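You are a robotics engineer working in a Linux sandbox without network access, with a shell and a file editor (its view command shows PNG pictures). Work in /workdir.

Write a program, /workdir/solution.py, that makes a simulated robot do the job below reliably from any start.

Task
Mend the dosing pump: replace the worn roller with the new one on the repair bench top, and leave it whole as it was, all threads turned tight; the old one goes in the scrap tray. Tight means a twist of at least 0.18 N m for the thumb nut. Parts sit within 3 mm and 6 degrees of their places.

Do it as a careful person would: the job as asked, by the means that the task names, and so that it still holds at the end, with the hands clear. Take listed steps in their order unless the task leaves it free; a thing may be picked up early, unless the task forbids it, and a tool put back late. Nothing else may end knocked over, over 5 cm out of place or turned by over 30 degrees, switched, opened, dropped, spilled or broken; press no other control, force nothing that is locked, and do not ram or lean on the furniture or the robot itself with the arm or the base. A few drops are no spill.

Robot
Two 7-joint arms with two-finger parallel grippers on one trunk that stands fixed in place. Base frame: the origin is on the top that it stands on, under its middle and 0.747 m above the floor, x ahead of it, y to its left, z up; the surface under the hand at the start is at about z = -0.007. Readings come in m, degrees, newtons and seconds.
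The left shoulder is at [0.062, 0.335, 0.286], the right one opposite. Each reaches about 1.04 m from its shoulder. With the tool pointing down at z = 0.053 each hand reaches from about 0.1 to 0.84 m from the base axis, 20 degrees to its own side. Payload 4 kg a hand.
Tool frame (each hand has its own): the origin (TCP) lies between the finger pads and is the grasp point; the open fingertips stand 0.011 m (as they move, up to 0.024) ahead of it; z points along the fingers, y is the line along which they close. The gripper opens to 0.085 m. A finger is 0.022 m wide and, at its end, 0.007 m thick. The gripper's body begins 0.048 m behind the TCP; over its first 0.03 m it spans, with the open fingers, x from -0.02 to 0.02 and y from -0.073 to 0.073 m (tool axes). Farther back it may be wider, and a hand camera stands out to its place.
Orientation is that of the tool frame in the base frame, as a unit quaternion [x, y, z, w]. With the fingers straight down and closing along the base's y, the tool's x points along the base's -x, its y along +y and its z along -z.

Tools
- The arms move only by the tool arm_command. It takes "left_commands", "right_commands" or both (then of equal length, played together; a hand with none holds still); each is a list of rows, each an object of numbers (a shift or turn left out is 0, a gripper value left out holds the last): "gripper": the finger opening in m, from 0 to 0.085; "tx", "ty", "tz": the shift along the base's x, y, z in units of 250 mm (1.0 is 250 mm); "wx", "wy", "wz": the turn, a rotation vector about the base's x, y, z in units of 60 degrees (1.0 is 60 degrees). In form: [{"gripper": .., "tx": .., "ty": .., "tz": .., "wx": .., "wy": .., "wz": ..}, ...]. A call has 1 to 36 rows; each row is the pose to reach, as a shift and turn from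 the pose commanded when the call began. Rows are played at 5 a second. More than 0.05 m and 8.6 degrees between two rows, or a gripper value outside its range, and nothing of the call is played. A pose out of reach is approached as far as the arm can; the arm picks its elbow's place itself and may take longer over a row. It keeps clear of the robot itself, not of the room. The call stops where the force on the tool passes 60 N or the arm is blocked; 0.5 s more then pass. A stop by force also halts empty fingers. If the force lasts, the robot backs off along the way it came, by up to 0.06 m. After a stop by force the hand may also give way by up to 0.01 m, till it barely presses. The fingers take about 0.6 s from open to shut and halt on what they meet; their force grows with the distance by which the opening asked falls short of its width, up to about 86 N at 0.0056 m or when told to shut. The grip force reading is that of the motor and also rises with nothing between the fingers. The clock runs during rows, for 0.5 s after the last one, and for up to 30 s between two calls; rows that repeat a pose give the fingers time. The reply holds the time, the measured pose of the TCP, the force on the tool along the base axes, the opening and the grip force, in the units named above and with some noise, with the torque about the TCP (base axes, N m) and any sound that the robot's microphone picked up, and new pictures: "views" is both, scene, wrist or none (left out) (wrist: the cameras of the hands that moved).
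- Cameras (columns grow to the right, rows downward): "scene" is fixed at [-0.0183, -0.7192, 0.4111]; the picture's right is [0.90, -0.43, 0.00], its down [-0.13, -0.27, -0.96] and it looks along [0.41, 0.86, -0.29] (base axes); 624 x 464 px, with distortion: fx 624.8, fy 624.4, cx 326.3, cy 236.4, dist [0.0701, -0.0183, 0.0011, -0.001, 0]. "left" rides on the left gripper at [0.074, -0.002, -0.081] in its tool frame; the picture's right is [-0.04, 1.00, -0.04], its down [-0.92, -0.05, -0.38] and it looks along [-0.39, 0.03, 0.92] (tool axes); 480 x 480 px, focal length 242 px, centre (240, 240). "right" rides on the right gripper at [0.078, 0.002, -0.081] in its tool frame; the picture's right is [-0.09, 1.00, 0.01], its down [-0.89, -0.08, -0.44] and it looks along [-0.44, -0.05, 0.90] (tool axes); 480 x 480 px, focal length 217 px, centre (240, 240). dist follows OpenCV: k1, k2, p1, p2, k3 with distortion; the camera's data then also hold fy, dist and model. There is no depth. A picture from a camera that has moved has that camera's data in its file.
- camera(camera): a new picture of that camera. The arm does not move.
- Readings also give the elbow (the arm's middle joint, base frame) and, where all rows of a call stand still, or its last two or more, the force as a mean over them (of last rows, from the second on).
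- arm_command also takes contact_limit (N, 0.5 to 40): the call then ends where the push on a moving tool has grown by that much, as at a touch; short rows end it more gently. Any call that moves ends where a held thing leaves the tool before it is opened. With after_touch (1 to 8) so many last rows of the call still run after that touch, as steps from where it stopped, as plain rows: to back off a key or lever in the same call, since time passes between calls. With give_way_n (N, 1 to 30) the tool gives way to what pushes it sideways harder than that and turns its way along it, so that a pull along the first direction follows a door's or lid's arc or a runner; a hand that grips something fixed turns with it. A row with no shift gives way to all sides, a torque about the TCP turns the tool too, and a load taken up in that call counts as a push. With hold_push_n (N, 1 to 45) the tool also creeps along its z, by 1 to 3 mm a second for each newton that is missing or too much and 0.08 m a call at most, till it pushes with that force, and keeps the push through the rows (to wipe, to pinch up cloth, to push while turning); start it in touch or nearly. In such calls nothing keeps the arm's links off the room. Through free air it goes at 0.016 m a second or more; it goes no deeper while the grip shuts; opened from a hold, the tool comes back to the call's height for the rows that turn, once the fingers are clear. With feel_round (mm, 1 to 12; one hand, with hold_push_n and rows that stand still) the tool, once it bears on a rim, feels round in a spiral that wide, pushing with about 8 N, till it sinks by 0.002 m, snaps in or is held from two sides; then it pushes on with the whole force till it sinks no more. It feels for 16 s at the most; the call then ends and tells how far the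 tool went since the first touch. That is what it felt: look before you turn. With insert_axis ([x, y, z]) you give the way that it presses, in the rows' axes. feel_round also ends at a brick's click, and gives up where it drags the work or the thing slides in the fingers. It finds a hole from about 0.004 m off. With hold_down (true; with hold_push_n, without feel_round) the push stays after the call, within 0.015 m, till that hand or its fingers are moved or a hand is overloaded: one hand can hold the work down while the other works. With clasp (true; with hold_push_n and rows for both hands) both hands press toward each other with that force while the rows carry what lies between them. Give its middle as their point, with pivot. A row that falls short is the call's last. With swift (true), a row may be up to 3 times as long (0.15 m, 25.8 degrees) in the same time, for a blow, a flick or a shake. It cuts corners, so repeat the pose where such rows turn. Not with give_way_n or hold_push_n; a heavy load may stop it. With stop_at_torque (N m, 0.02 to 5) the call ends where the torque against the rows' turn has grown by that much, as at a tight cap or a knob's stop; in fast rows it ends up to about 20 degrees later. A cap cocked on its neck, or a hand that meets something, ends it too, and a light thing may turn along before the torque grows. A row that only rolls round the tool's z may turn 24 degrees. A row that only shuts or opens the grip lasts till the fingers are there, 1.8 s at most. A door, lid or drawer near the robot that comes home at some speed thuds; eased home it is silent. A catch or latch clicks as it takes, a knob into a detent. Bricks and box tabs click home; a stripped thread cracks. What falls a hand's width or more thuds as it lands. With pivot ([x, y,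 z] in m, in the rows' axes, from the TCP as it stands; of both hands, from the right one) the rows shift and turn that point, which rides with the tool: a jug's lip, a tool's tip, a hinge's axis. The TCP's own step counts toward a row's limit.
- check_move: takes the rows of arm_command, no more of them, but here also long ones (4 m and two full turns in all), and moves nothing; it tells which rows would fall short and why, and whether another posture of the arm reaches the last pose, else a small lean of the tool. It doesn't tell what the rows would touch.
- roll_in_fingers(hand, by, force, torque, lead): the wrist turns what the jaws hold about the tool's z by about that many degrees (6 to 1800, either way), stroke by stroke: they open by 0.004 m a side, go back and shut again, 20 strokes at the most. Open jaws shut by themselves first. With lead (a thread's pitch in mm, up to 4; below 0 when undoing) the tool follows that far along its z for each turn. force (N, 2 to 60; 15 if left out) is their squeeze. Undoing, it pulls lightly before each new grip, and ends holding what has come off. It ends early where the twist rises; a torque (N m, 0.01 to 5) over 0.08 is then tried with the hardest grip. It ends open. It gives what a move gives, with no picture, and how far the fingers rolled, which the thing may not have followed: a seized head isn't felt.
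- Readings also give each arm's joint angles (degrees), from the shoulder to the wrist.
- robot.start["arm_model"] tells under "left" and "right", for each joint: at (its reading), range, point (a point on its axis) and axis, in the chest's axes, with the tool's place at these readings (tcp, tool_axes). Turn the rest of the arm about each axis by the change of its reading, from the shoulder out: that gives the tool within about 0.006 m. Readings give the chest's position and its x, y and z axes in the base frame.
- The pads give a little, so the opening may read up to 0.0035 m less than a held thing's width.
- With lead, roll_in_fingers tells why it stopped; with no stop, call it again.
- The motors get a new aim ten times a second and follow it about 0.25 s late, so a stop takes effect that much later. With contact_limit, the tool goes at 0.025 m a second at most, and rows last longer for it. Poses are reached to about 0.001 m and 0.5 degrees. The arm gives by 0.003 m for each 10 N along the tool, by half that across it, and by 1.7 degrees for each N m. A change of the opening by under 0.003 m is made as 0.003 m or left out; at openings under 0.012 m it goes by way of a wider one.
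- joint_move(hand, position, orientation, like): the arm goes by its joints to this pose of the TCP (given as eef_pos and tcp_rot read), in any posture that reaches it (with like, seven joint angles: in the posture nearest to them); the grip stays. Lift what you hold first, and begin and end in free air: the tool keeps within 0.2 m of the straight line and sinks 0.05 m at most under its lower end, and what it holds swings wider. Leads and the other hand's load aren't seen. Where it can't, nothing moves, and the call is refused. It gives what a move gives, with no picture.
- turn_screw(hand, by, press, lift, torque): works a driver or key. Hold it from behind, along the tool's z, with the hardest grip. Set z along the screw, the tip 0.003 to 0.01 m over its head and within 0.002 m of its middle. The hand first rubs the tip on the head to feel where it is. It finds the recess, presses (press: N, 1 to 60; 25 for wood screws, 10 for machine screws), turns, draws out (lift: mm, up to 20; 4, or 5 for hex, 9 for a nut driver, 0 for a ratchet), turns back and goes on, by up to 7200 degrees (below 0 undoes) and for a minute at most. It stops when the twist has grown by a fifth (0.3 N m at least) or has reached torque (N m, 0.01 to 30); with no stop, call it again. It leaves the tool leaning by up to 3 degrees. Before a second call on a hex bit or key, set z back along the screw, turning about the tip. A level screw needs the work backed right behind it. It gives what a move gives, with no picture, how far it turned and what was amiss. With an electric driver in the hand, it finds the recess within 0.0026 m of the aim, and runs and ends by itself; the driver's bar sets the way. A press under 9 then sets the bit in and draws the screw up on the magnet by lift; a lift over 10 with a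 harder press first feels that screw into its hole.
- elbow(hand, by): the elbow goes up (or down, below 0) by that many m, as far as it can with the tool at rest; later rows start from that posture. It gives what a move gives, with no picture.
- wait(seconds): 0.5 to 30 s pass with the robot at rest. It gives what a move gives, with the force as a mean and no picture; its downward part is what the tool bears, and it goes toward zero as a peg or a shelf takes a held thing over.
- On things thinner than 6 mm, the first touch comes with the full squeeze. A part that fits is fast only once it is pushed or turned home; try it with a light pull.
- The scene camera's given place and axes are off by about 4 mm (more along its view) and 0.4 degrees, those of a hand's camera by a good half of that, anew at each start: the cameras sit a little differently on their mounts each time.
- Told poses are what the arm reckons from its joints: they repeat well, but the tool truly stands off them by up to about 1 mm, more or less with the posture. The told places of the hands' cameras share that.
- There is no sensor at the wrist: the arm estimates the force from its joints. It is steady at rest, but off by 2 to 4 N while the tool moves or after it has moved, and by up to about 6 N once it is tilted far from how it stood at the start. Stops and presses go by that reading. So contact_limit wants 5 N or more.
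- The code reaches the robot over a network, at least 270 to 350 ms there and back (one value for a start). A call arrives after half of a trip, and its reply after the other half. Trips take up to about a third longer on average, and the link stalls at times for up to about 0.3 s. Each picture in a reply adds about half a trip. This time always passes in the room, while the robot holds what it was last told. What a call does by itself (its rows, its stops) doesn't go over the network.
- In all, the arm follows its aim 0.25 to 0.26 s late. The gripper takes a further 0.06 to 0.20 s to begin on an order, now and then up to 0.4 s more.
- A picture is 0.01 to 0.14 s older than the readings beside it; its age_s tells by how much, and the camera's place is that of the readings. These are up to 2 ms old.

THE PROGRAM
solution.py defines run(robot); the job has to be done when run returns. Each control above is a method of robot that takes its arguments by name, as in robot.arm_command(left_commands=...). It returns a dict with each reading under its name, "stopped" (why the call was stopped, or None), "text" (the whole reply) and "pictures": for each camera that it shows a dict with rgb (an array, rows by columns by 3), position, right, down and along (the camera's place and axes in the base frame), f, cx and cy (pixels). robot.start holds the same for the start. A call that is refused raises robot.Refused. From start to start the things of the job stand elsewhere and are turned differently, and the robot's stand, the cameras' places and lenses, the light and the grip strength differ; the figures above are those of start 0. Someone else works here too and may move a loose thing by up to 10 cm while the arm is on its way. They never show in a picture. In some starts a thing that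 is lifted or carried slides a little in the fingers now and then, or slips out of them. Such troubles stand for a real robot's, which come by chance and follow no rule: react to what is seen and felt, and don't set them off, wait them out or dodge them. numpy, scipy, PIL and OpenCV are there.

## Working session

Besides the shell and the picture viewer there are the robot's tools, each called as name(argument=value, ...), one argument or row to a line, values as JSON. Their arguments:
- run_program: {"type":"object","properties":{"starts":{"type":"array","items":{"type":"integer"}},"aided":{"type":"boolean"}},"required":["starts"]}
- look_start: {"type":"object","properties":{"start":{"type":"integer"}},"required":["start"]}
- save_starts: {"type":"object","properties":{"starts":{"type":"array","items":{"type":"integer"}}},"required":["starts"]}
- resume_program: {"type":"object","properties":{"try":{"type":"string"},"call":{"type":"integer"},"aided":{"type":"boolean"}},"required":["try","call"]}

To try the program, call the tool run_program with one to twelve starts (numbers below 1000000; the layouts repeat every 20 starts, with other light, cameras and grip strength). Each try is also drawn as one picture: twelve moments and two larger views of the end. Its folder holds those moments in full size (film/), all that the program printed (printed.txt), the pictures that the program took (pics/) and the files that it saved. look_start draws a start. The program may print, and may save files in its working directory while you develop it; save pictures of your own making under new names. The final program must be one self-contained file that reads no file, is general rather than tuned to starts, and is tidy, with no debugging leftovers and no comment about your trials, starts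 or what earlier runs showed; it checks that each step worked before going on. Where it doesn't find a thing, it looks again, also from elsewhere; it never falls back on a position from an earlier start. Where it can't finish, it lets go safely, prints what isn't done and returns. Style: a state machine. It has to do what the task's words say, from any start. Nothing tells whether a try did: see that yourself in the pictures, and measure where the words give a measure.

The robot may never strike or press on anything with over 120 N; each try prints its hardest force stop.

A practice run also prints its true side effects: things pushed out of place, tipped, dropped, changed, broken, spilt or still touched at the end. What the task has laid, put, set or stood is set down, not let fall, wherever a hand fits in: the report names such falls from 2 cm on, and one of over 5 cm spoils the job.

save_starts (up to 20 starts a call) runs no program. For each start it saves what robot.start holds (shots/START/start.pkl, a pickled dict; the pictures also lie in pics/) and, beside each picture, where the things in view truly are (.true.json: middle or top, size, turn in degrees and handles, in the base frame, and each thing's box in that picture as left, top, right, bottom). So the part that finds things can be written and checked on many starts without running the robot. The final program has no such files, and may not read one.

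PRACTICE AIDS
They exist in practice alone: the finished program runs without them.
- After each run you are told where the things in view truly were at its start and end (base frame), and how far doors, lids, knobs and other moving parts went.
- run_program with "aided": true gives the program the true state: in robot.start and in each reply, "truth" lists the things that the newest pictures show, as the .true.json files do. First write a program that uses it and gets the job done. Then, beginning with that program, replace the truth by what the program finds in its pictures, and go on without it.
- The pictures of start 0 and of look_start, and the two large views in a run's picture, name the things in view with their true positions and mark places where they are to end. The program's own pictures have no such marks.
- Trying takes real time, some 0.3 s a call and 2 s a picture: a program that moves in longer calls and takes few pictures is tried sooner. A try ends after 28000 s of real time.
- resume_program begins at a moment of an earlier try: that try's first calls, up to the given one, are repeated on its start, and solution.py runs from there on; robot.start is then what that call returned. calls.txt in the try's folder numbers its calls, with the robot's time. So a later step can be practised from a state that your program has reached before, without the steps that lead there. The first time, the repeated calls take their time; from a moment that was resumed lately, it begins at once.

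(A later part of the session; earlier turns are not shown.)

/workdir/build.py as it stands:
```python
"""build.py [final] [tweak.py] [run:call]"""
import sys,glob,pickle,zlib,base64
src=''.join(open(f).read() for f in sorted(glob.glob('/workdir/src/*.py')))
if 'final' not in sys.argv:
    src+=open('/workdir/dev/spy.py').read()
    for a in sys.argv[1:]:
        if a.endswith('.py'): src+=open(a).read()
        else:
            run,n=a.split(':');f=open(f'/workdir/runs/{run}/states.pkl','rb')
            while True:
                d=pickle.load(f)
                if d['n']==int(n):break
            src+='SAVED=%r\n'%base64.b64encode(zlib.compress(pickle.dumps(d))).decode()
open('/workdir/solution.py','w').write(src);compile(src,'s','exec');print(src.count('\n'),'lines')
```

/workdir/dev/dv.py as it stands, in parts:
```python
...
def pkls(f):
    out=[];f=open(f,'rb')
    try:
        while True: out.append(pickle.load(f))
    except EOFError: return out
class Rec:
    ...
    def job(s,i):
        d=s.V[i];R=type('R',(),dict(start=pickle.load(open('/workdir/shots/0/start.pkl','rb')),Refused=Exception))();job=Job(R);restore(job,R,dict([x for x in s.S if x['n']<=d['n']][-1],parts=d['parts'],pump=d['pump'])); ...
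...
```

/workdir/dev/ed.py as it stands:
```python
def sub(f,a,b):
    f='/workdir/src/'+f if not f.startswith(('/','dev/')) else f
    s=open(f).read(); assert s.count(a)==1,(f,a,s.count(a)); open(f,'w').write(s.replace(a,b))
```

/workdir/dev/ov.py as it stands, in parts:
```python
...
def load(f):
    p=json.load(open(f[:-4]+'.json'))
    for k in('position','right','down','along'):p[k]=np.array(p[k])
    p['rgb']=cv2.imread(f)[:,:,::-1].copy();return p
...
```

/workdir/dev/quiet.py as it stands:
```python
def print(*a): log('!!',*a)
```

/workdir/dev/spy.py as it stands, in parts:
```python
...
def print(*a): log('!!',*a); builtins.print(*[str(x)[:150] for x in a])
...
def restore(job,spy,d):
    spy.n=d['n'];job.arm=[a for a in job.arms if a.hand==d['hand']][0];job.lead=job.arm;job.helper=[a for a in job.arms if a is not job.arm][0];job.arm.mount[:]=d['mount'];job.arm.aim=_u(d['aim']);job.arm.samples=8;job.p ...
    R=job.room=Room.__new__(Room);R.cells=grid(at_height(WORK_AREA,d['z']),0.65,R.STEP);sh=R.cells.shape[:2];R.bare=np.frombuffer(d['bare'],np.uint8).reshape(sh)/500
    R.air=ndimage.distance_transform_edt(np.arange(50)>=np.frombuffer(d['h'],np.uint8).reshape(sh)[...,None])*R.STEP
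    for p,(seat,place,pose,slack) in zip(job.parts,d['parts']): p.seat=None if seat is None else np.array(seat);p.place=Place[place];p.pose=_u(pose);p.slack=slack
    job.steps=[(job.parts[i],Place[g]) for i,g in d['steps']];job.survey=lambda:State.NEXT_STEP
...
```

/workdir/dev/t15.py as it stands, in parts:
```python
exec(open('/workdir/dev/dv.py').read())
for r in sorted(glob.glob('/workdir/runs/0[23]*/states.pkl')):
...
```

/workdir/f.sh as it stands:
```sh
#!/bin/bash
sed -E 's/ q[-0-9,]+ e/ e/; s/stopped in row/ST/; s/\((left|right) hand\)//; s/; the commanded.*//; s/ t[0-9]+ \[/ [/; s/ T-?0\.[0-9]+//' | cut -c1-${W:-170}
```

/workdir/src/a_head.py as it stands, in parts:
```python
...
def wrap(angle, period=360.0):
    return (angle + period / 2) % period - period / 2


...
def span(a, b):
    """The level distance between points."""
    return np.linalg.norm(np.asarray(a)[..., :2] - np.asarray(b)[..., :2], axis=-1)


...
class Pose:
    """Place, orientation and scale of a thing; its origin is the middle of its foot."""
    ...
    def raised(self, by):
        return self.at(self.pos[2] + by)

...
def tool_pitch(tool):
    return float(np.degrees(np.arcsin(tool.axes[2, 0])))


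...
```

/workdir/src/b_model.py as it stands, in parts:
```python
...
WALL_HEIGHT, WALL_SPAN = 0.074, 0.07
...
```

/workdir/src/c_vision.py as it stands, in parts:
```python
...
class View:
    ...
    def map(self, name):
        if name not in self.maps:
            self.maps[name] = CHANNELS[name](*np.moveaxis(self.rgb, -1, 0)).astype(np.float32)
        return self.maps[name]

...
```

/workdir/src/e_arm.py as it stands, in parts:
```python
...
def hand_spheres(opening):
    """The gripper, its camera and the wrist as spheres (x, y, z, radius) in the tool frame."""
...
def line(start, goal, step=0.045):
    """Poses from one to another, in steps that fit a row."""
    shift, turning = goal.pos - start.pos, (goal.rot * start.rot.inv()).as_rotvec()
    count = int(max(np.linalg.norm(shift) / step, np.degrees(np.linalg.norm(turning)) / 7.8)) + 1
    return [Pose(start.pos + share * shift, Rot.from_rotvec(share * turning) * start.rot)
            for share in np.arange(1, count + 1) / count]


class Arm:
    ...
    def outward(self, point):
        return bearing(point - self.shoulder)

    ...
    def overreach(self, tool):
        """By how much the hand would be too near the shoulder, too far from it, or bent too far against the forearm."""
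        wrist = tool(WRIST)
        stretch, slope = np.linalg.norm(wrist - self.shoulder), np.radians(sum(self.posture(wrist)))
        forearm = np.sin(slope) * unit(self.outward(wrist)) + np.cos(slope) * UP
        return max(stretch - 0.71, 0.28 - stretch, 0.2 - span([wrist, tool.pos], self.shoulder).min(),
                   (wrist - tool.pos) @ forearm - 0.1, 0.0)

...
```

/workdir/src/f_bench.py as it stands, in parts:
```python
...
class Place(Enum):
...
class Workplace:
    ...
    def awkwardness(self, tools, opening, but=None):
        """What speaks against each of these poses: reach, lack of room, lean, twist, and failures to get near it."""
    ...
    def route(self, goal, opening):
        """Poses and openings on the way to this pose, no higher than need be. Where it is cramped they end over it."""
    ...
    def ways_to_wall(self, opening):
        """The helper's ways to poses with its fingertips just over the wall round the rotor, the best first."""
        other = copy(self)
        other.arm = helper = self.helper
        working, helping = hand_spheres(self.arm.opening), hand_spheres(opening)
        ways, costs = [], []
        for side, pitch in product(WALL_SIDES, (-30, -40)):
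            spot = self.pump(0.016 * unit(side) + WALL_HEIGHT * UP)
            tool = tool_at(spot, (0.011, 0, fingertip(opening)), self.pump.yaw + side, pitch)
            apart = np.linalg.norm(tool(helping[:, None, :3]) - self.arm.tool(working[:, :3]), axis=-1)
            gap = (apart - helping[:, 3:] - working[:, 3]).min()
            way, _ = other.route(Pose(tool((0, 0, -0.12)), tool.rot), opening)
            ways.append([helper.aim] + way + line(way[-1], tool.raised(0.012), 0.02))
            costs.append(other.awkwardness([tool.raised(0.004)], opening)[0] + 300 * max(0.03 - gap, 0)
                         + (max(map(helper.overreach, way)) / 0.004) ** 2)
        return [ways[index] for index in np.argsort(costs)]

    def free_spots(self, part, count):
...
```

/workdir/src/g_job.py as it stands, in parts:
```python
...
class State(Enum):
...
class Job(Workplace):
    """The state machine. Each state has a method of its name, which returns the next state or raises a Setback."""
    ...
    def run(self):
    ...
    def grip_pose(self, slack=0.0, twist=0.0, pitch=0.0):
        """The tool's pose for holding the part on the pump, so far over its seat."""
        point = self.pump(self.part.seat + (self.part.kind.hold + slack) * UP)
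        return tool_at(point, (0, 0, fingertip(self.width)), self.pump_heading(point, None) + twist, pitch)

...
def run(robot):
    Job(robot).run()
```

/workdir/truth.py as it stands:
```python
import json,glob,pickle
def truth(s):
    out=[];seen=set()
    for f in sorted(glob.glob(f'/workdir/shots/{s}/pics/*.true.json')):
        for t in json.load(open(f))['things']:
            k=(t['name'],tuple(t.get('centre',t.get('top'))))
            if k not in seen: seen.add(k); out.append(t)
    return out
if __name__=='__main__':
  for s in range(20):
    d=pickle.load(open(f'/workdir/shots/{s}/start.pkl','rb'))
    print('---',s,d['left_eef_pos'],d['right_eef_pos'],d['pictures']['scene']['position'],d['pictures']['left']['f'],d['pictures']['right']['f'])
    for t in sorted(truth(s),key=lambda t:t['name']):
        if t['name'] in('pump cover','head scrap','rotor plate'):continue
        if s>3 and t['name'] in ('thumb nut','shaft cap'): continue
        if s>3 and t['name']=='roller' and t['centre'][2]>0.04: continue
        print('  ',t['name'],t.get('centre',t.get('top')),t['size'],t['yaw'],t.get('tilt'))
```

resume_program(
  try="036_start80",
  call=140,
  aided=true,
)

```text
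start 80: the program ran to its end; ended at 560 s after 15 calls; force stops 0; side effects: none; picture: runs/037_start80/film.png
truly, at the start (base frame, m): roller middle [0.412, -0.19, 0.006], turned -104.0 degrees; roller middle [0.304, -0.146, 0.071], turned -84.0 degrees; roller middle [0.299, -0.102, 0.071], turned -84.0 degrees; rotor plate middle [0.282, -0.126, 0.092], turned -84.0 degrees; pump cover middle [0.3, -0.124, 0.093], turned -84.0 degrees; shaft cap middle [0.289, -0.126, 0.108], turned -84.0 degrees; thumb nut middle [0.351, -0.119, 0.092], turned -84.0 degrees; thumb nut middle [0.251, -0.075, 0.094], turned -58.0 degrees; thumb nut middle [0.263, -0.183, 0.092], turned -84.0 degrees; worn roller middle [0.263, -0.128, 0.071], turned -84.0 degrees; head scrap top [0.358, 0.172, -0.003], turned -97.0 degrees; leaflet middle [0.602, -0.06, 0.124], turned -88.0 degrees; pump body middle [0.287, -0.126, 0.052], turned -84.0 degrees; scrap tray middle [0.358, 0.172, 0.008], turned -97.0 degrees; leaflet middle [0.855, -0.103, 0.124], turned 85.0 degrees
truly, at the end (base frame, m): roller middle [0.412, -0.19, 0.006], turned -104.0 degrees; roller middle [0.305, -0.147, 0.071], turned -84.0 degrees; roller middle [0.3, -0.104, 0.071], turned -84.0 degrees; rotor plate middle [0.284, -0.128, 0.092], turned -84.0 degrees; pump cover middle [0.311, -0.621, 0.02], turned -174.0 degrees; shaft cap middle [0.39, 0.029, 0.0], turned -79.0 degrees; thumb nut middle [0.23, 0.071, 0.014], turned -97.0 degrees; thumb nut middle [0.159, 0.16, 0.014], turned -81.0 degrees; thumb nut middle [0.438, -0.35, 0.014], turned -165.0 degrees; worn roller middle [0.265, -0.13, 0.071], turned -84.0 degrees; head scrap top [0.358, 0.172, -0.003], turned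 -97.0 degrees; pump body middle [0.289, -0.127, 0.052], turned -84.0 degrees; scrap tray middle [0.358, 0.172, 0.008], turned -97.0 degrees; leaflet middle [0.602, -0.06, 0.124], turned -88.0 degrees
```

```bash
cd /workdir && cat runs/037_start80/log.txt | ./f.sh | head -30; sed -n 60,100p dev/spy.py
```

```text
# NEXT_STEP  call 140 real 786
# GRIP_ON_PUMP shaft cap call 140 real 786
  141 travel<look 17 [257.8 -156.1 182.6] h42.3 p-0 w85.1 g0 F[-1 0 0] e0 
  142 PIC right
 = pump [290.7 -126.4 -7.4] y-84.36 s1.0011 [0.0 0.0 0.0] [1.2 0.8 3.8] | true [288.0 -127.0] y-84.0 t0 z[-0.007, 0.11]
  143 travel<straddle 4 [290.9 -126.3 152.9] h42.2 p0 w30.8 g0 F[-1 -1 2] e1 
  144 feel<straddle<grip_on_pump 2 [291.0 -126.3 127.7] h42.2 p-0 w30.4 g0 F[-1 -2 2] e1 
  145 grip<squeeze<grip_on_pump 1 [290.6 -126.2 127.6] h42.3 p0 w16.4 g93 F[-2 -1 2] e1 
# UNSNAP shaft cap call 145 real 794
  146 pull<unsnap 2 [290.9 -126.0 130.8] h42.2 p0 w16.4 g93 F[-1 -1 1] e1  heard: pop
# DRAW_OFF shaft cap call 146 real 796
  147 feel<draw_off 5 [290.8 -126.1 139.3] h42.2 p0 w16.4 g93 F[-1 -1 -0] e1 
  148 feel<draw_off 4 [290.9 -125.9 148.8] h42.2 p0 w16.4 g92 F[-2 -2 -0] e1 
# SET_DOWN shaft cap call 148 real 800
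  149 travel<lay 9 [390.3 30.3 48.5] h48.2 p0 w16.4 g92 F[-1 -0 -0] e1 
  150 feel<touch<lay 2 [389.7 29.9 25.7] h48.2 p-0 w16.4 g93 F[-1 -0 2] e1 
  151 feel<touch<lay 16 [390.3 30.3 20.1] h48.2 p-0 w16.4 g93 F[-1 -1 2] e1 TOUCH9
  152 grip<let_go<lay 1 [390.3 30.3 20.0] h48.2 p-0 w29.2 g0 F[-1 -1 1] e1 
  153 let_go<lay 3 [389.6 29.9 45.2] h48.2 p-0 w29.2 g0 F[-0 -0 -0] e1 
  154 travel<look 5 [359.9 -3.4 127.7] h48.2 p0 w85.1 g0 F[-1 0 0] e1 
  155 PIC right
 = part shaft cap True ASTRAY [390.5 29.9 -7.5] y-78.6 t0 ax33 | true [390.0 29.0] y-79.0 t0 z[-0.007, 0.007]
!! Not done: the shaft cap is not upright on the bench; the rotor plate is not upright on the bench; the worn roller is not in the scrap tray; the new roller is not on th
def _p(p): return None if p is None else (p.pos.tolist(),p.rot.as_quat().tolist(),float(p.scale))
def _u(p): return None if p is None else Pose(p[0],Rot.from_quat(p[1]),p[2])
def _parts(job): return [(None if p.seat is None else p.seat.tolist(),p.place.name,_p(p.pose),float(p.slack)) for p in job.parts]
def save(job,spy):
    d=dict(n=spy.n,hand=job.lead.hand,mount=job.lead.mount.tolist(),aim=_p(job.lead.aim),pump=_p(job.pump),tray=job.tray.tolist(),z=float(job.room.cells[0,0,2]),bare=(job.room.bare*500).astype(np.uint8).tobytes(),h=(job.room.air==0).sum(-1).astype(np.uint8).tobytes(),
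        parts=_parts(job),steps=[(job.parts.index(p),g.name) for p,g in job.steps])
    with open('states.pkl','ab') as f: pickle.dump(d,f)
def restore(job,spy,d):
    spy.n=d['n'];job.arm=[a for a in job.arms if a.hand==d['hand']][0];job.lead=job.arm;job.helper=[a for a in job.arms if a is not job.arm][0];job.arm.mount[:]=d['mount'];job.arm.aim=_u(d['aim']);job.arm.samples=8;job.pump=_u(d['pump']);job.tray=np.array(d['tray'])
    R=job.room=Room.__new__(Room);R.cells=grid(at_height(WORK_AREA,d['z']),0.65,R.STEP);sh=R.cells.shape[:2];R.bare=np.frombuffer(d['bare'],np.uint8).reshape(sh)/500
    R.air=ndimage.distance_transform_edt(np.arange(50)>=np.frombuffer(d['h'],np.uint8).reshape(sh)[...,None])*R.STEP
    for p,(seat,place,pose,slack) in zip(job.parts,d['parts']): p.seat=None if seat is None else np.array(seat);p.place=Place[place];p.pose=_u(pose);p.slack=slack
    job.steps=[(job.parts[i],Place[g]) for i,g in d['steps']];job.survey=lambda:State.NEXT_STEP
SAVED=None
def tweak(job,spy): pass
def run(robot):
    spy=Spy(robot);job=Job(spy);instrument(job,spy)
    if SAVED: restore(job,spy,pickle.loads(__import__('zlib').decompress(__import__('base64').b64decode(SAVED))))
    tweak(job,spy)
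    try: job.run()
    except Exception: log(traceback.format_exc());raise
```

```bash
cd /workdir && cat > dev/x.py <<'EOF'
def tweak(job,spy):
    nxt=job.next_step;job.unsnap=lambda:State.BRACE
    job.next_step=lambda:State.END if job.cap.place is Place.BENCH or (job.tries>2 and job.part is job.cap) else nxt()
EOF
python3 build.py dev/quiet.py dev/x.py 036_start80:140
```

```text
1765 lines
```

resume_program(
  try="036_start80",
  call=140,
  aided=true,
)

```text
start 80: the program ran to its end; ended at 593 s after 33 calls; force stops 0; side effects: none; picture: runs/038_start80/film.png
truly, at the start (base frame, m): roller middle [0.412, -0.19, 0.006], turned -104.0 degrees; roller middle [0.304, -0.146, 0.071], turned -84.0 degrees; roller middle [0.299, -0.102, 0.071], turned -84.0 degrees; rotor plate middle [0.282, -0.126, 0.092], turned -84.0 degrees; pump cover middle [0.3, -0.124, 0.093], turned -84.0 degrees; shaft cap middle [0.289, -0.126, 0.108], turned -84.0 degrees; thumb nut middle [0.351, -0.119, 0.092], turned -84.0 degrees; thumb nut middle [0.251, -0.075, 0.094], turned -58.0 degrees; thumb nut middle [0.263, -0.183, 0.092], turned -84.0 degrees; worn roller middle [0.263, -0.128, 0.071], turned -84.0 degrees; head scrap top [0.358, 0.172, -0.003], turned -97.0 degrees; leaflet middle [0.602, -0.06, 0.124], turned -88.0 degrees; pump body middle [0.287, -0.126, 0.052], turned -84.0 degrees; scrap tray middle [0.358, 0.172, 0.008], turned -97.0 degrees; leaflet middle [0.855, -0.103, 0.124], turned 85.0 degrees
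truly, at the end (base frame, m): roller middle [0.412, -0.19, 0.006], turned -104.0 degrees; roller middle [0.305, -0.148, 0.071], turned -84.0 degrees; roller middle [0.3, -0.104, 0.071], turned -84.0 degrees; rotor plate middle [0.283, -0.128, 0.092], turned -84.0 degrees; pump cover middle [0.311, -0.621, 0.02], turned -174.0 degrees; shaft cap middle [0.29, -0.127, 0.108], turned -82.0 degrees; thumb nut middle [0.23, 0.071, 0.014], turned -97.0 degrees; thumb nut middle [0.159, 0.16, 0.014], turned -81.0 degrees; thumb nut middle [0.438, -0.35, 0.014], turned -165.0 degrees; worn roller middle [0.265, -0.13, 0.071], turned -84.0 degrees; head scrap top [0.358, 0.172, -0.003], turned -97.0 degrees; pump body middle [0.288, -0.127, 0.052], turned -84.0 degrees; leaflet middle [0.602, -0.06, 0.124], turned -88.0 degrees; scrap tray middle [0.358, 0.172, 0.008], turned -97.0 degrees
```

```bash
cd /workdir && grep -A45 '# BRACE' runs/038_start80/log.txt | ./f.sh | head -50
```

```text
# BRACE shaft cap call 145 real 7
  146 grip<let_go<brace 1 [290.8 -126.2 127.9] h42.2 p0 w29.2 g0 F[-1 -2 2] e1 
  147 let_go<brace 3 [290.8 -125.9 152.9] h42.3 p0 w29.2 g0 F[-1 -0 -0] e1 
  148 travel<look 4 [257.6 -156.6 182.3] h42.2 p0 w85.1 g0 F[-2 -1 -1] e0 
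  149 PIC right
 = pump [290.9 -126.5 -7.4] y-84.35 s1.0011 [0.0 0.0 0.0] [1.2 0.8 3.8] | true [289.0 -127.0] y-84.0 t0 z[-0.007, 0.11]
  150 travel<straddle 4 [290.7 -126.1 154.0] h42.2 p0 w30.8 g0 F[-1 -0 1] e1 
  151 feel<straddle<brace 2 [290.4 -127.0 129.6] h42.2 p0 w30.8 g0 F[-1 -1 2] e1 
  152 grip<squeeze<brace 1 [290.3 -126.7 129.9] h42.2 p0 w16.4 g93 F[-2 -0 3] e1 
# HOLD_DOWN shaft cap call 152 real 14
  153 grip<hold_down 1 [199.3 649.9 400.5] h150.0 p-0 w70.4 g0 F[1 -0 0] e-2 
  154 hold_down 36 [478.7 186.9 284.5] h-42.1 p-24 w70.4 g0 F[0 0 0] e0 
  155 hold_down 28 [411.2 19.3 179.3] h-93.0 p-29 w70.4 g0 F[9 7 4] e-1  left hand out of reach, approached as far as the arm can: row 10 (row 10: the arm would me
  156 retrace<hold_down 36 [411.2 19.2 179.4] h-93.1 p-29 w70.4 g0 F[9 6 4] e-1  left hand out of reach, approached as far as the arm can: row 1 (row 1: the arm would mee
  157 retrace<hold_down 36 [411.4 18.8 179.7] h-93.2 p-29 w70.4 g0 F[9 6 4] T1.02 e-1  left hand out of reach, approached as far as the arm can: row 1 (row 1: the arm wou
  158 retrace<hold_down 36 [411.1 18.2 179.9] h-93.2 p-29 w70.4 g0 F[9 5 4] T1.00 e-1  left hand out of reach, approached as far as the arm can: row 1 (row 1: the arm wou
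  159 retrace<hold_down 36 [411.0 18.1 179.9] h-93.2 p-29 w70.4 g0 F[9 6 4] e-1  left hand out of reach, approached as far as the arm can: row 1 (row 1: the arm would mee
!! HOLD_DOWN: the left arm stopped on its way back: out of reach
# BACK_OFF shaft cap call 159 real 53
  160 grip<let_go<back_off 1 [287.8 -129.4 128.2] h41.8 p2 w29.2 g0 F[-9 -6 -1] e1 
  161 let_go<back_off 3 [291.0 -126.8 154.2] h42.5 p0 w29.2 g0 F[-2 -0 1] e2 
# NEXT_STEP shaft cap call 161 real 56
# GRIP_ON_PUMP shaft cap call 161 real 56
  162 travel<look 4 [257.2 -157.0 182.6] h42.5 p-0 w84.8 g0 F[-1 0 0] e1 
  163 PIC right
 = pump [290.4 -127.1 -7.4] y-84.39 s1.0011 [0.0 0.0 0.0] [1.2 0.8 3.8] | true [288.0 -127.0] y-84.0 t0 z[-0.007, 0.11]
  164 travel<straddle 4 [290.8 -127.1 153.1] h42.5 p-0 w30.4 g0 F[-2 -1 1] e2 
  165 feel<straddle<grip_on_pump 2 [291.2 -127.3 144.0] h42.2 p0 w30.4 g0 F[-0 -2 2] e2 TOUCH2
!! GRIP_ON_PUMP: the fingers met something beside the shaft cap
# BACK_OFF shaft cap call 165 real 59
  166 grip<let_go<back_off 1 [291.2 -127.1 144.0] h42.2 p0 w34.4 g0 F[-0 -1 2] e2 
  167 let_go<back_off 3 [290.5 -126.9 168.1] h42.2 p0 w34.4 g0 F[-1 -0 -0] e2 
# NEXT_STEP shaft cap call 167 real 61
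# GRIP_ON_PUMP shaft cap call 167 real 61
  168 travel<look 4 [256.9 -157.9 182.1] h42.2 p0 w84.8 g0 F[-0 -0 1] e1 
  169 PIC right
 = pump [290.2 -126.8 -7.4] y-84.37 s1.0011 [0.0 0.0 0.0] [1.2 0.8 3.8] | true [288.0 -127.0] y-84.0 t0 z[-0.007, 0.11]
  170 travel<straddle 4 [290.4 -126.6 152.3] h42.2 p-0 w31.1 g0 F[-1 -2 1] e2 
  171 feel<straddle<grip_on_pump 2 [291.3 -126.2 138.3] h41.9 p0 w31.1 g0 F[1 -0 1] e3 TOUCH2
!! GRIP_ON_PUMP: the fingers met something beside the shaft cap
# BACK_OFF shaft cap call 171 real 64
  172 grip<let_go<back_off 1 [290.2 -126.6 138.6] h42.5 p0 w35.3 g0 F[0 -1 1] e3 
  173 let_go<back_off 3 [290.4 -126.4 160.9] h42.6 p-0 w35.3 g0 F[-1 1 -0] e3 
!! Not done: the shaft cap is not upright on the bench; the rotor plate is not upright on the bench; the worn roller is not in the scrap tray; the new roller is not on th
```

```bash
cd /workdir && grep -E '^  15[5-6] ' runs/038_start80/log.txt | cut -c1-700; grep -n "WALL" src/b_model.py; ls runs/038_start80/film
```

```text
  155 hold_down 28 t566 [411.2 19.3 179.3] h-93.0 p-29 w70.4 g0 F[9 7 4] T0.86 q43,46,-18,70,27,92,28 e-1  left hand out of reach, approached as far as the arm can: row 10 (row 10: the arm would me
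  156 retrace<hold_down 36 t568 [411.2 19.2 179.4] h-93.1 p-29 w70.4 g0 F[9 6 4] T0.96 q43,46,-18,70,27,92,28 e-1  left hand out of reach, approached as far as the arm can: row 1 (row 1: the arm would meet
15:WALL_HEIGHT, WALL_SPAN = 0.074, 0.07
16:WALL_SIDES = [-10, 0, 10, *range(120, 241, 10)]  # from these sides both fingers miss the gap in the rotor's wall
00_532s.png
01_532s.png
02_532s.png
03_564s.png
04_564s.png
05_564s.png
06_564s.png
07_564s.png
08_564s.png
09_593s.png
10_593s.png
11_593s.png
```

View /workdir/runs/038_start80/film.png

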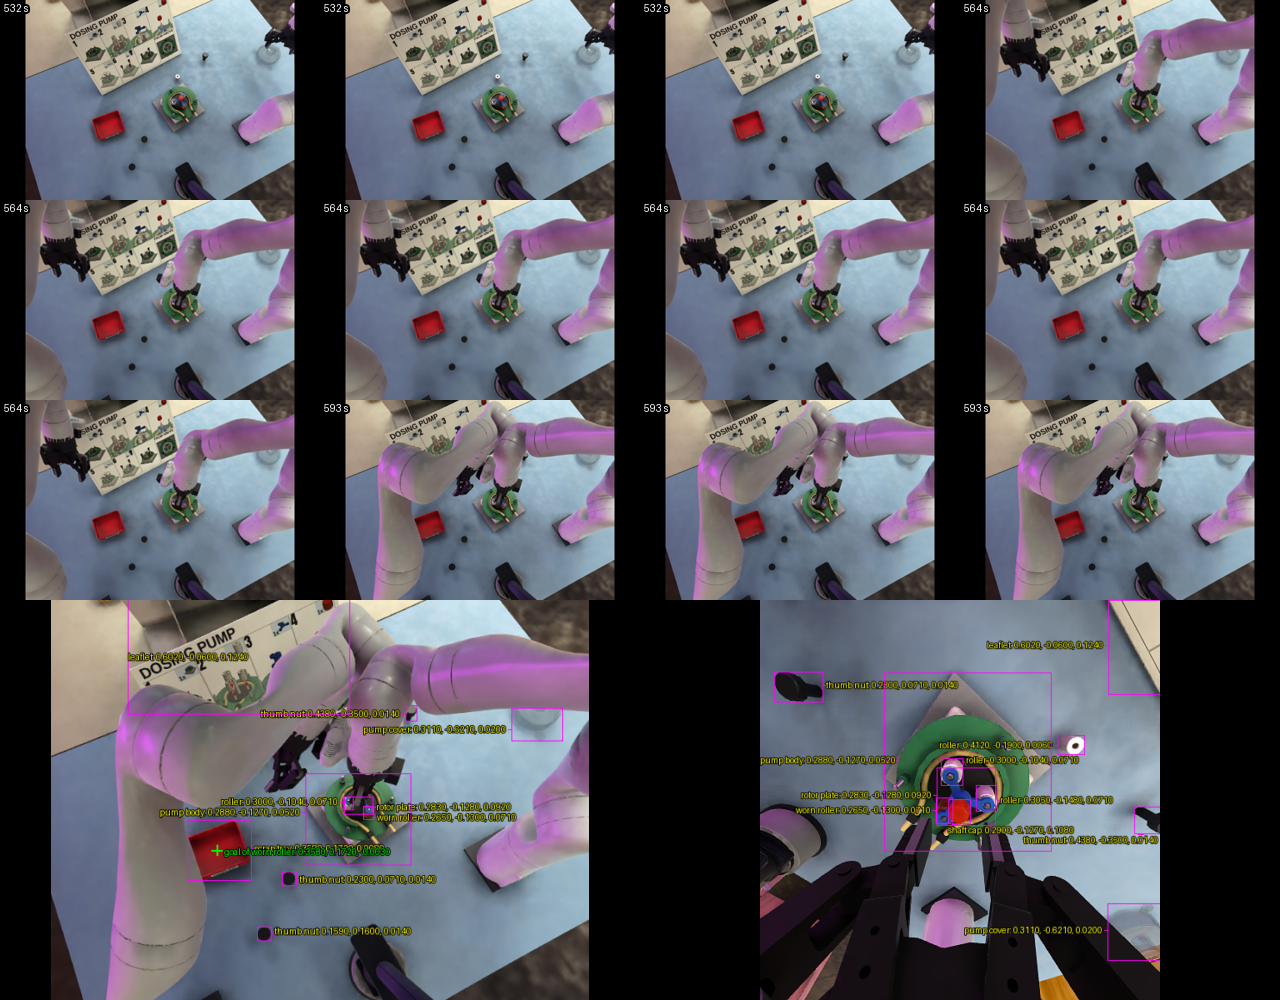

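```bash
cd /workdir && cat dev/dv.py; python3 - <<'EOF'
import pickle,glob
d=pickle.load(open(glob.glob('/workdir/shots/*/start.pkl')[0],'rb'))
for h in ('left',):
    m=d['arm_model'][h]
    print([j['range'] for j in (m['joints'] if 'joints' in m else m)])
EOF
```

```text
import sys,glob,json,pickle,re,time
sys.path.insert(0,'/workdir')
exec(''.join(open(f).read() for f in sorted(glob.glob('/workdir/src/*.py'))))
from truth import truth
np.set_printoptions(precision=2,suppress=True,linewidth=200)
def startof(run): return int(re.search(r'start(\d+)',run).group(1))
def loadpic(f):
    p=json.load(open(f[:-4]+'.json'));p['rgb']=cv2.imread(f)[:,:,::-1].copy();return p
def camtool(s,h):
    if not glob.glob(f'/workdir/shots/{s}/start.pkl'): s=0
    d=pickle.load(open(f'/workdir/shots/{s}/start.pkl','rb'));p=d['pictures'][h]
    return Pose(p['position'],Rot.from_matrix(np.c_[p['right'],p['down'],p['along']])).inverse()*Pose(d[h+'_eef_pos'],Rot.from_quat(d[h+'_tcp_rot']))
def loadview(f,mount=None,opening=0.085):
    p=loadpic(f);h=f.split('_')[-1][:-4]
    if h=='scene':return View(p)
    tool=Pose(p['position'],Rot.from_matrix(np.c_[p['right'],p['down'],p['along']]))*camtool(startof(f),h)
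    v=View(p,mount,tool,opening);v.file=f;return v
def truepump(s):
    T=truth(s%20);b=[t for t in T if t['name']=='pump body'][0]
    P=np.array([t['centre'] for t in T if t['name']=='thumb nut']);c=P.mean(0)
    return Pose([c[0],c[1],b['foot_top_z'][0]],turn(b['yaw']-90),(b['size'][0]+b['size'][1])/0.337)
def draw(v,things,half=None,size=500,mask=False):
    pts=[v.project(t[0](contour(v,t[0],t[1],[u[:2] for u in things[:i]])[0])) for i,t in enumerate(things) if t[2]]
    pts=np.vstack(pts);c=(pts.min(0)+pts.max(0))/2 if len(pts) else np.array([240,240]);half=half or (np.ptp(pts,axis=0).max()/2+8 if len(pts) else 240)
    S=size/2/half;M=np.array([[S,0,size/2-S*c[0]],[0,S,size/2-S*c[1]]])
    rgb=v.rgb.copy()
    if mask: rgb[...,0]+=70*(1-v.maps['open'])
    im=np.ascontiguousarray(cv2.warpAffine(rgb,M,(size,size),flags=cv2.INTER_CUBIC).clip(0,255).astype(np.uint8)[:,:,::-1])
    for u in pts@M[:,:2].T+M[:,2]: cv2.circle(im,(int(round(u[0])),int(round(u[1]))),1 if S>3 else 0,(0,255,255),-1)
    return im
def sheet(ims,cols,out='/workdir/pics/m.png'):
    ims=list(ims)+[np.zeros_like(ims[0])]*(-len(ims)%cols)
    cv2.imwrite(out,np.vstack([np.hstack(ims[i:i+cols]) for i in range(0,len(ims),cols)]))
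def crop(v,p,r,size=380):
    p=np.array(p);c=v.project(p);half=r*v.focal[0]/np.linalg.norm(p-v.position);S=size/2/half;M=np.array([[S,0,size/2-S*c[0]],[0,S,size/2-S*c[1]]])
    return np.ascontiguousarray(cv2.warpAffine(v.rgb,M,(size,size),flags=cv2.INTER_CUBIC).clip(0,255).astype(np.uint8)[:,:,::-1])
def pic(run,n,mount=None,opening=0.085): return loadview(glob.glob(f'/workdir/runs/{run}/pics/{n:03d}_*.png')[0],mount,opening)
def things(s):
    T=[];seen=set();s%=20
    for k in (s,s+20,s+1000,s+50000):
        for t in truth(k):
            key=(t['name'],tuple(np.round(t.get('centre',t.get('top'))[:2],2)))
            if key not in seen: seen.add(key);T.append(t)
    return T
_sp=open('/workdir/dev/spy.py').read()
exec(_sp[_sp.index('def _p('):_sp.index('SAVED=None')]);exec(re.search(r'TN=.*',_sp).group(0))
def mm(v): return '['+' '.join('%.1f'%(x*1000) for x in np.ravel(v))+']'
def pkls(f):
    out=[];f=open(f,'rb')
    try:
        while True: out.append(pickle.load(f))
    except EOFError: return out
class Rec:
    def __init__(s,run):
        s.run=run;s.V=pkls(f'/workdir/runs/{run}/views.pkl');s.S=pkls(f'/workdir/runs/{run}/states.pkl')
        fs=[f for f in sorted(glob.glob(f'/workdir/runs/{run}/pics/*.png'),key=lambda f:int(f.split('/')[-1].split('_')[0])) if '/000_' not in f and 'scene' not in f]
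        P=[np.array(json.load(open(f[:-4]+'.json'))['position']) for f in fs];i=0
        for d in s.V:
            while np.linalg.norm(_u(d['tool']).inverse()(P[i])-(0.076,0,-0.081))>0.02:i+=1
            d['file']=fs[i];i+=1
    def view(s,i): d=s.V[i];return View(loadpic(d['file']),np.array(s.V[max(i,min(11,len(s.V)-1))]['mount']) if d['hand']==s.S[0]['hand'] else None,_u(d['tool']),d['opening'])
    def job(s,i):
        d=s.V[i];R=type('R',(),dict(start=pickle.load(open('/workdir/shots/0/start.pkl','rb')),Refused=Exception))();job=Job(R);restore(job,R,dict([x for x in s.S if x['n']<=d['n']][-1],parts=d['parts'],pump=d['pump']));job.part=job.parts[d['part']];return job
    def groups(s,who):
        """first index of each run of three views taken by who"""
        out=[];i=0
        while i<len(s.V)-2:
            w=[x for x in s.V[i]['who'] if x in('examine','find','stands','see_pump','see_tray','inspect')]
            if w and w[-1]==who: out.append(i);i+=3 if who in('examine','find','inspect') else 1
            else:i+=1
        return out
    def true(s,i,job):
        p=job.part;T=[t for d in s.V[i:i+3] for t in d['truth'] if t['name']==TN[p.kind.name]]
        return [t for t in T if all(np.linalg.norm(np.array(t['centre'])-pose(p.kind.height/2*UP))>0.012 for o,pose in job.standing(p) if o.kind is p.kind)][:1]Traceback (most recent call last):
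  File "<stdin>", line 5, in <module>
TypeError: string indices must be integers, not 'str'
```

```bash
cd /workdir && cat > /tmp/e2.py <<'EOF'
exec(open('/workdir/dev/ed.py').read())
sub('f_bench.py','''            apart = np.linalg.norm(tool(helping[:, None, :3]) - self.arm.tool(working[:, :3]), axis=-1)
            gap = (apart - helping[:, 3:] - working[:, 3]).min()
            way, _ = other.route(Pose(tool((0, 0, -0.12)), tool.rot), opening)
            ways.append([helper.aim] + way + line(way[-1], tool.raised(0.012), 0.02))
''','''            way, _ = other.route(Pose(tool((0, 0, -0.12)), tool.rot), opening)
            ways.append([helper.aim] + way + line(way[-1], tool.raised(0.012), 0.02))
            hands = np.array([pose(helping[:, None, :3]) for pose in ways[-1]])
            apart = np.linalg.norm(hands - self.arm.tool(working[:, :3]), axis=-1)
            gap = (apart - helping[:, 3:] - working[:, 3]).min()
''')
EOF
python3 /tmp/e2.py; cat > dev/t19.py <<'EOF'
exec(open('/workdir/dev/dv.py').read())
from multiprocessing import Pool
runs=[f'032_start{s}' for s in range(66,78)]+[f'036_start{s}' for s in range(78,85)]+['028_start65']
def one(run):
    S=pkls(f'/workdir/runs/{run}/states.pkl');d=[x for x in S if x['parts'][3][1]=='BENCH'][0]
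    R=type('R',(),dict(start=pickle.load(open('/workdir/shots/0/start.pkl','rb')),Refused=Exception))();job=Job(R);restore(job,R,d);job.part=job.cap
    job.helper.aim=job.helper.tool=job.helper.parked;op=WALL_SPAN*job.pump.scale;job.helper.opening=op;job.arm.opening=0.016
    s=job.stretch;side=job.arm.side;out='%s %s r%.2f hr%.2f'%(run[4:],job.arm.hand[0],span(job.pump.pos,job.arm.shoulder),span(job.pump.pos,job.helper.shoulder))
    for tw,p in eval(sys.argv[1]):
        job.arm.tool=job.grip_pose(0.0015,tw,p);t=time.process_time()
        ways=job.ways_to_wall(op);t=time.process_time()-t
        wk,hp=hand_spheres(0.016),hand_spheres(op)
        def gap(poses,big=False):
            h=np.array([q(hp[:,None,:3]) for q in poses]);g=np.linalg.norm(h-job.arm.tool(wk[:,:3]),axis=-1)-hp[:,3:]-wk[:,3]
            return g[:,-3:,-3:].min() if big else g.min()
        w=ways[0];e=w[-1];o=copy(job);o.arm=job.helper
        out+=' | or%.0f aw%.0f: tw%4.0f p%.0f gap%3.0f,%3.0f,%3.0f aw%2.0f or%2.0f'%(1000*job.arm.overreach(job.arm.tool),job.awkwardness([job.arm.tool],0.03,job.cap)[0],-side*wrap(e.yaw-job.helper.outward(e.pos)),tool_pitch(e),1000*gap([e]),1000*gap(w),1000*gap(w,True),o.awkwardness([e.raised(-0.008)],op)[0],1000*max(map(job.helper.overreach,w)))
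    return out+' t%.0f'%t
with Pool(8) as P:
    for l in P.map(one,runs): print(l)
EOF
nproc; time python3 dev/t19.py "[(0,30*s),(-70*side*(1-s),20+10*s),(-20*side-50*side*(1-s),20+10*s)]"
```

```text
2multiprocessing.pool.RemoteTraceback: 
"""
Traceback (most recent call last):
  File "/workdir/dev/t19.py", line 5, in one
    S=pkls(f'/workdir/runs/{run}/states.pkl');d=[x for x in S if x['parts'][3][1]=='BENCH'][0]
  File "<string>", line 49, in pkls
FileNotFoundError: [Errno 2] No such file or directory: '/workdir/runs/028_start65/states.pkl'
"""

The above exception was the direct cause of the following exception:

Traceback (most recent call last):
  File "/workdir/dev/t19.py", line 20, in <module>
    for l in P.map(one,runs): print(l)
             ~~~~~^^^^^^^^^^
FileNotFoundError: [Errno 2] No such file or directory: '/workdir/runs/028_start65/states.pkl'

real	1m3.130s
user	2m2.930s
sys	0m0.810s
```

```bash
cd /workdir && ls runs/*_start{5,25,45}/states.pkl 2>/dev/null; R=$(ls runs/*_start{5,25}/states.pkl 2>/dev/null | tail -1 | cut -d/ -f2); sed -i "s/028_start65/$R/; s/Pool(8)/Pool(2)/" dev/t19.py; time OMP_NUM_THREADS=1 python3 dev/t19.py "[(0,30*s),(-70*side*(1-s),20+10*s),(-20*side-50*side*(1-s),20+10*s)]"
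```

```text
runs/023_start25/states.pkl
runs/025_start25/states.pkl
runs/027_start25/states.pkl
start66 l r0.57 hr0.59 | or0 aw2: tw  87 p-40 gap 25, 25,127 aw 6 or 0 | or0 aw2: tw  87 p-40 gap 25, 25,127 aw 6 or 0 | or0 aw2: tw  87 p-40 gap 26, 26,130 aw 6 or 0 t2
start67 l r0.56 hr0.55 | or0 aw2: tw  75 p-40 gap 20, 20,128 aw 3 or 3 | or0 aw2: tw  75 p-40 gap 20, 20,128 aw 3 or 3 | or0 aw2: tw  75 p-40 gap 19, 19,126 aw 3 or 3 t2
start68 r r0.53 hr0.54 | or0 aw2: tw  69 p-30 gap 11, 11, 98 aw 2 or 0 | or0 aw2: tw  69 p-30 gap 11, 11, 98 aw 2 or 0 | or0 aw2: tw  88 p-40 gap 20, 20,128 aw 6 or 0 t2
start69 l r0.58 hr0.61 | or0 aw2: tw  86 p-40 gap 21, 21,126 aw 3 or 0 | or0 aw2: tw  86 p-40 gap 21, 21,126 aw 3 or 0 | or0 aw2: tw  86 p-40 gap 22, 22,129 aw 3 or 0 t2
start70 l r0.57 hr0.53 | or0 aw2: tw  83 p-40 gap 19, 19,127 aw 3 or 0 | or0 aw2: tw  83 p-40 gap 19, 19,127 aw 3 or 0 | or0 aw2: tw  83 p-40 gap 19, 19,127 aw 3 or 0 t2
start71 l r0.52 hr0.63 | or0 aw2: tw 102 p-40 gap 19, 19,119 aw 7 or 0 | or0 aw2: tw 102 p-40 gap 19, 19,119 aw 7 or 0 | or0 aw2: tw 123 p-40 gap 19, 19,119 aw 5 or 0 t2
start72 l r0.59 hr0.55 | or0 aw2: tw  70 p-40 gap 20, 20,128 aw 3 or 4 | or0 aw2: tw  70 p-40 gap 20, 20,128 aw 3 or 4 | or0 aw2: tw  70 p-40 gap 19, 19,125 aw 3 or 4 t2
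start73 l r0.54 hr0.57 | or0 aw2: tw  91 p-40 gap 21, 21,126 aw 3 or 0 | or0 aw2: tw  91 p-40 gap 21, 21,126 aw 3 or 0 | or0 aw2: tw  91 p-40 gap 22, 22,129 aw 3 or 0 t2
start74 l r0.55 hr0.54 | or0 aw2: tw 114 p-40 gap 21, 21,117 aw 4 or 0 | or0 aw2: tw 114 p-40 gap 21, 21,117 aw 4 or 0 | or0 aw2: tw 114 p-40 gap 24, 24,126 aw 4 or 0 t2
start75 r r0.50 hr0.61 | or0 aw2: tw  90 p-40 gap 22, 22,125 aw 3 or 0 | or0 aw2: tw  90 p-40 gap 23, 23,126 aw 3 or 0 | or0 aw2: tw  90 p-40 gap 23, 23,128 aw 3 or 0 t2
start76 r r0.42 hr0.56 | or0 aw1: tw  90 p-40 gap  0,  0, 88 aw 3 or 0 | or0 aw2: tw 100 p-40 gap 20, 20,113 aw 3 or 0 | or0 aw2: tw 100 p-40 gap 19, 19,110 aw 3 or 0 t2
start77 r r0.55 hr0.56 | or0 aw2: tw  82 p-40 gap 25, 25,129 aw 3 or 0 | or0 aw2: tw  82 p-40 gap 25, 25,129 aw 3 or 0 | or0 aw2: tw  82 p-40 gap 25, 25,129 aw 3 or 0 t2
start78 r r0.55 hr0.55 | or0 aw2: tw 110 p-40 gap 21, 21,118 aw 4 or 0 | or0 aw2: tw 110 p-40 gap 21, 21,118 aw 4 or 0 | or0 aw2: tw 110 p-40 gap 24, 24,127 aw 4 or 0 t2
start79 r r0.54 hr0.58 | or0 aw2: tw 110 p-40 gap 18, 16,117 aw 5 or 0 | or0 aw2: tw 110 p-40 gap 18, 16,117 aw 5 or 0 | or0 aw2: tw 110 p-40 gap 20, 20,126 aw 5 or 0 t2
start80 r r0.31 hr0.51 | or0 aw0: tw 128 p-40 gap-36,-36, 46 aw 4 or 0 | or0 aw2: tw 128 p-40 gap 13, 13, 89 aw 4 or 0 | or0 aw2: tw 128 p-40 gap 13, 13, 89 aw 4 or 0 t2
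start81 l r0.60 hr0.59 | or0 aw2: tw 111 p-40 gap 16, 16,113 aw 5 or 0 | or0 aw2: tw 111 p-40 gap 16, 16,113 aw 5 or 0 | or0 aw2: tw 111 p-40 gap 19, 19,124 aw 5 or 0 t2
start82 l r0.51 hr0.46 | or0 aw2: tw  88 p-40 gap 25, 25,130 aw 3 or 0 | or0 aw2: tw  88 p-40 gap 25, 25,130 aw 3 or 0 | or0 aw2: tw  88 p-40 gap 25, 25,127 aw 3 or 0 t2
start83 r r0.33 hr0.50 | or0 aw0: tw  71 p-40 gap-26,-27, 46 aw 4 or 0 | or0 aw2: tw 121 p-40 gap 14, 14, 86 aw 4 or 0 | or0 aw2: tw 121 p-40 gap 14, 14, 86 aw 4 or 0 t2
start84 r r0.34 hr0.50 | or0 aw0: tw  55 p-30 gap-25,-33, 16 aw 3 or 0 | or0 aw2: tw 115 p-40 gap 13, 13, 84 aw 3 or 0 | or0 aw2: tw 115 p-40 gap 13, 13, 84 aw 3 or 0 t2
start25 l r0.55 hr0.61 | or0 aw2: tw 116 p-40 gap 18, 18,112 aw 4 or 0 | or0 aw2: tw 116 p-40 gap 18, 18,112 aw 4 or 0 | or0 aw2: tw 116 p-40 gap 23, 23,124 aw 4 or 0 t2
real	1m7.905s
user	2m3.773s
sys	0m0.469s
```

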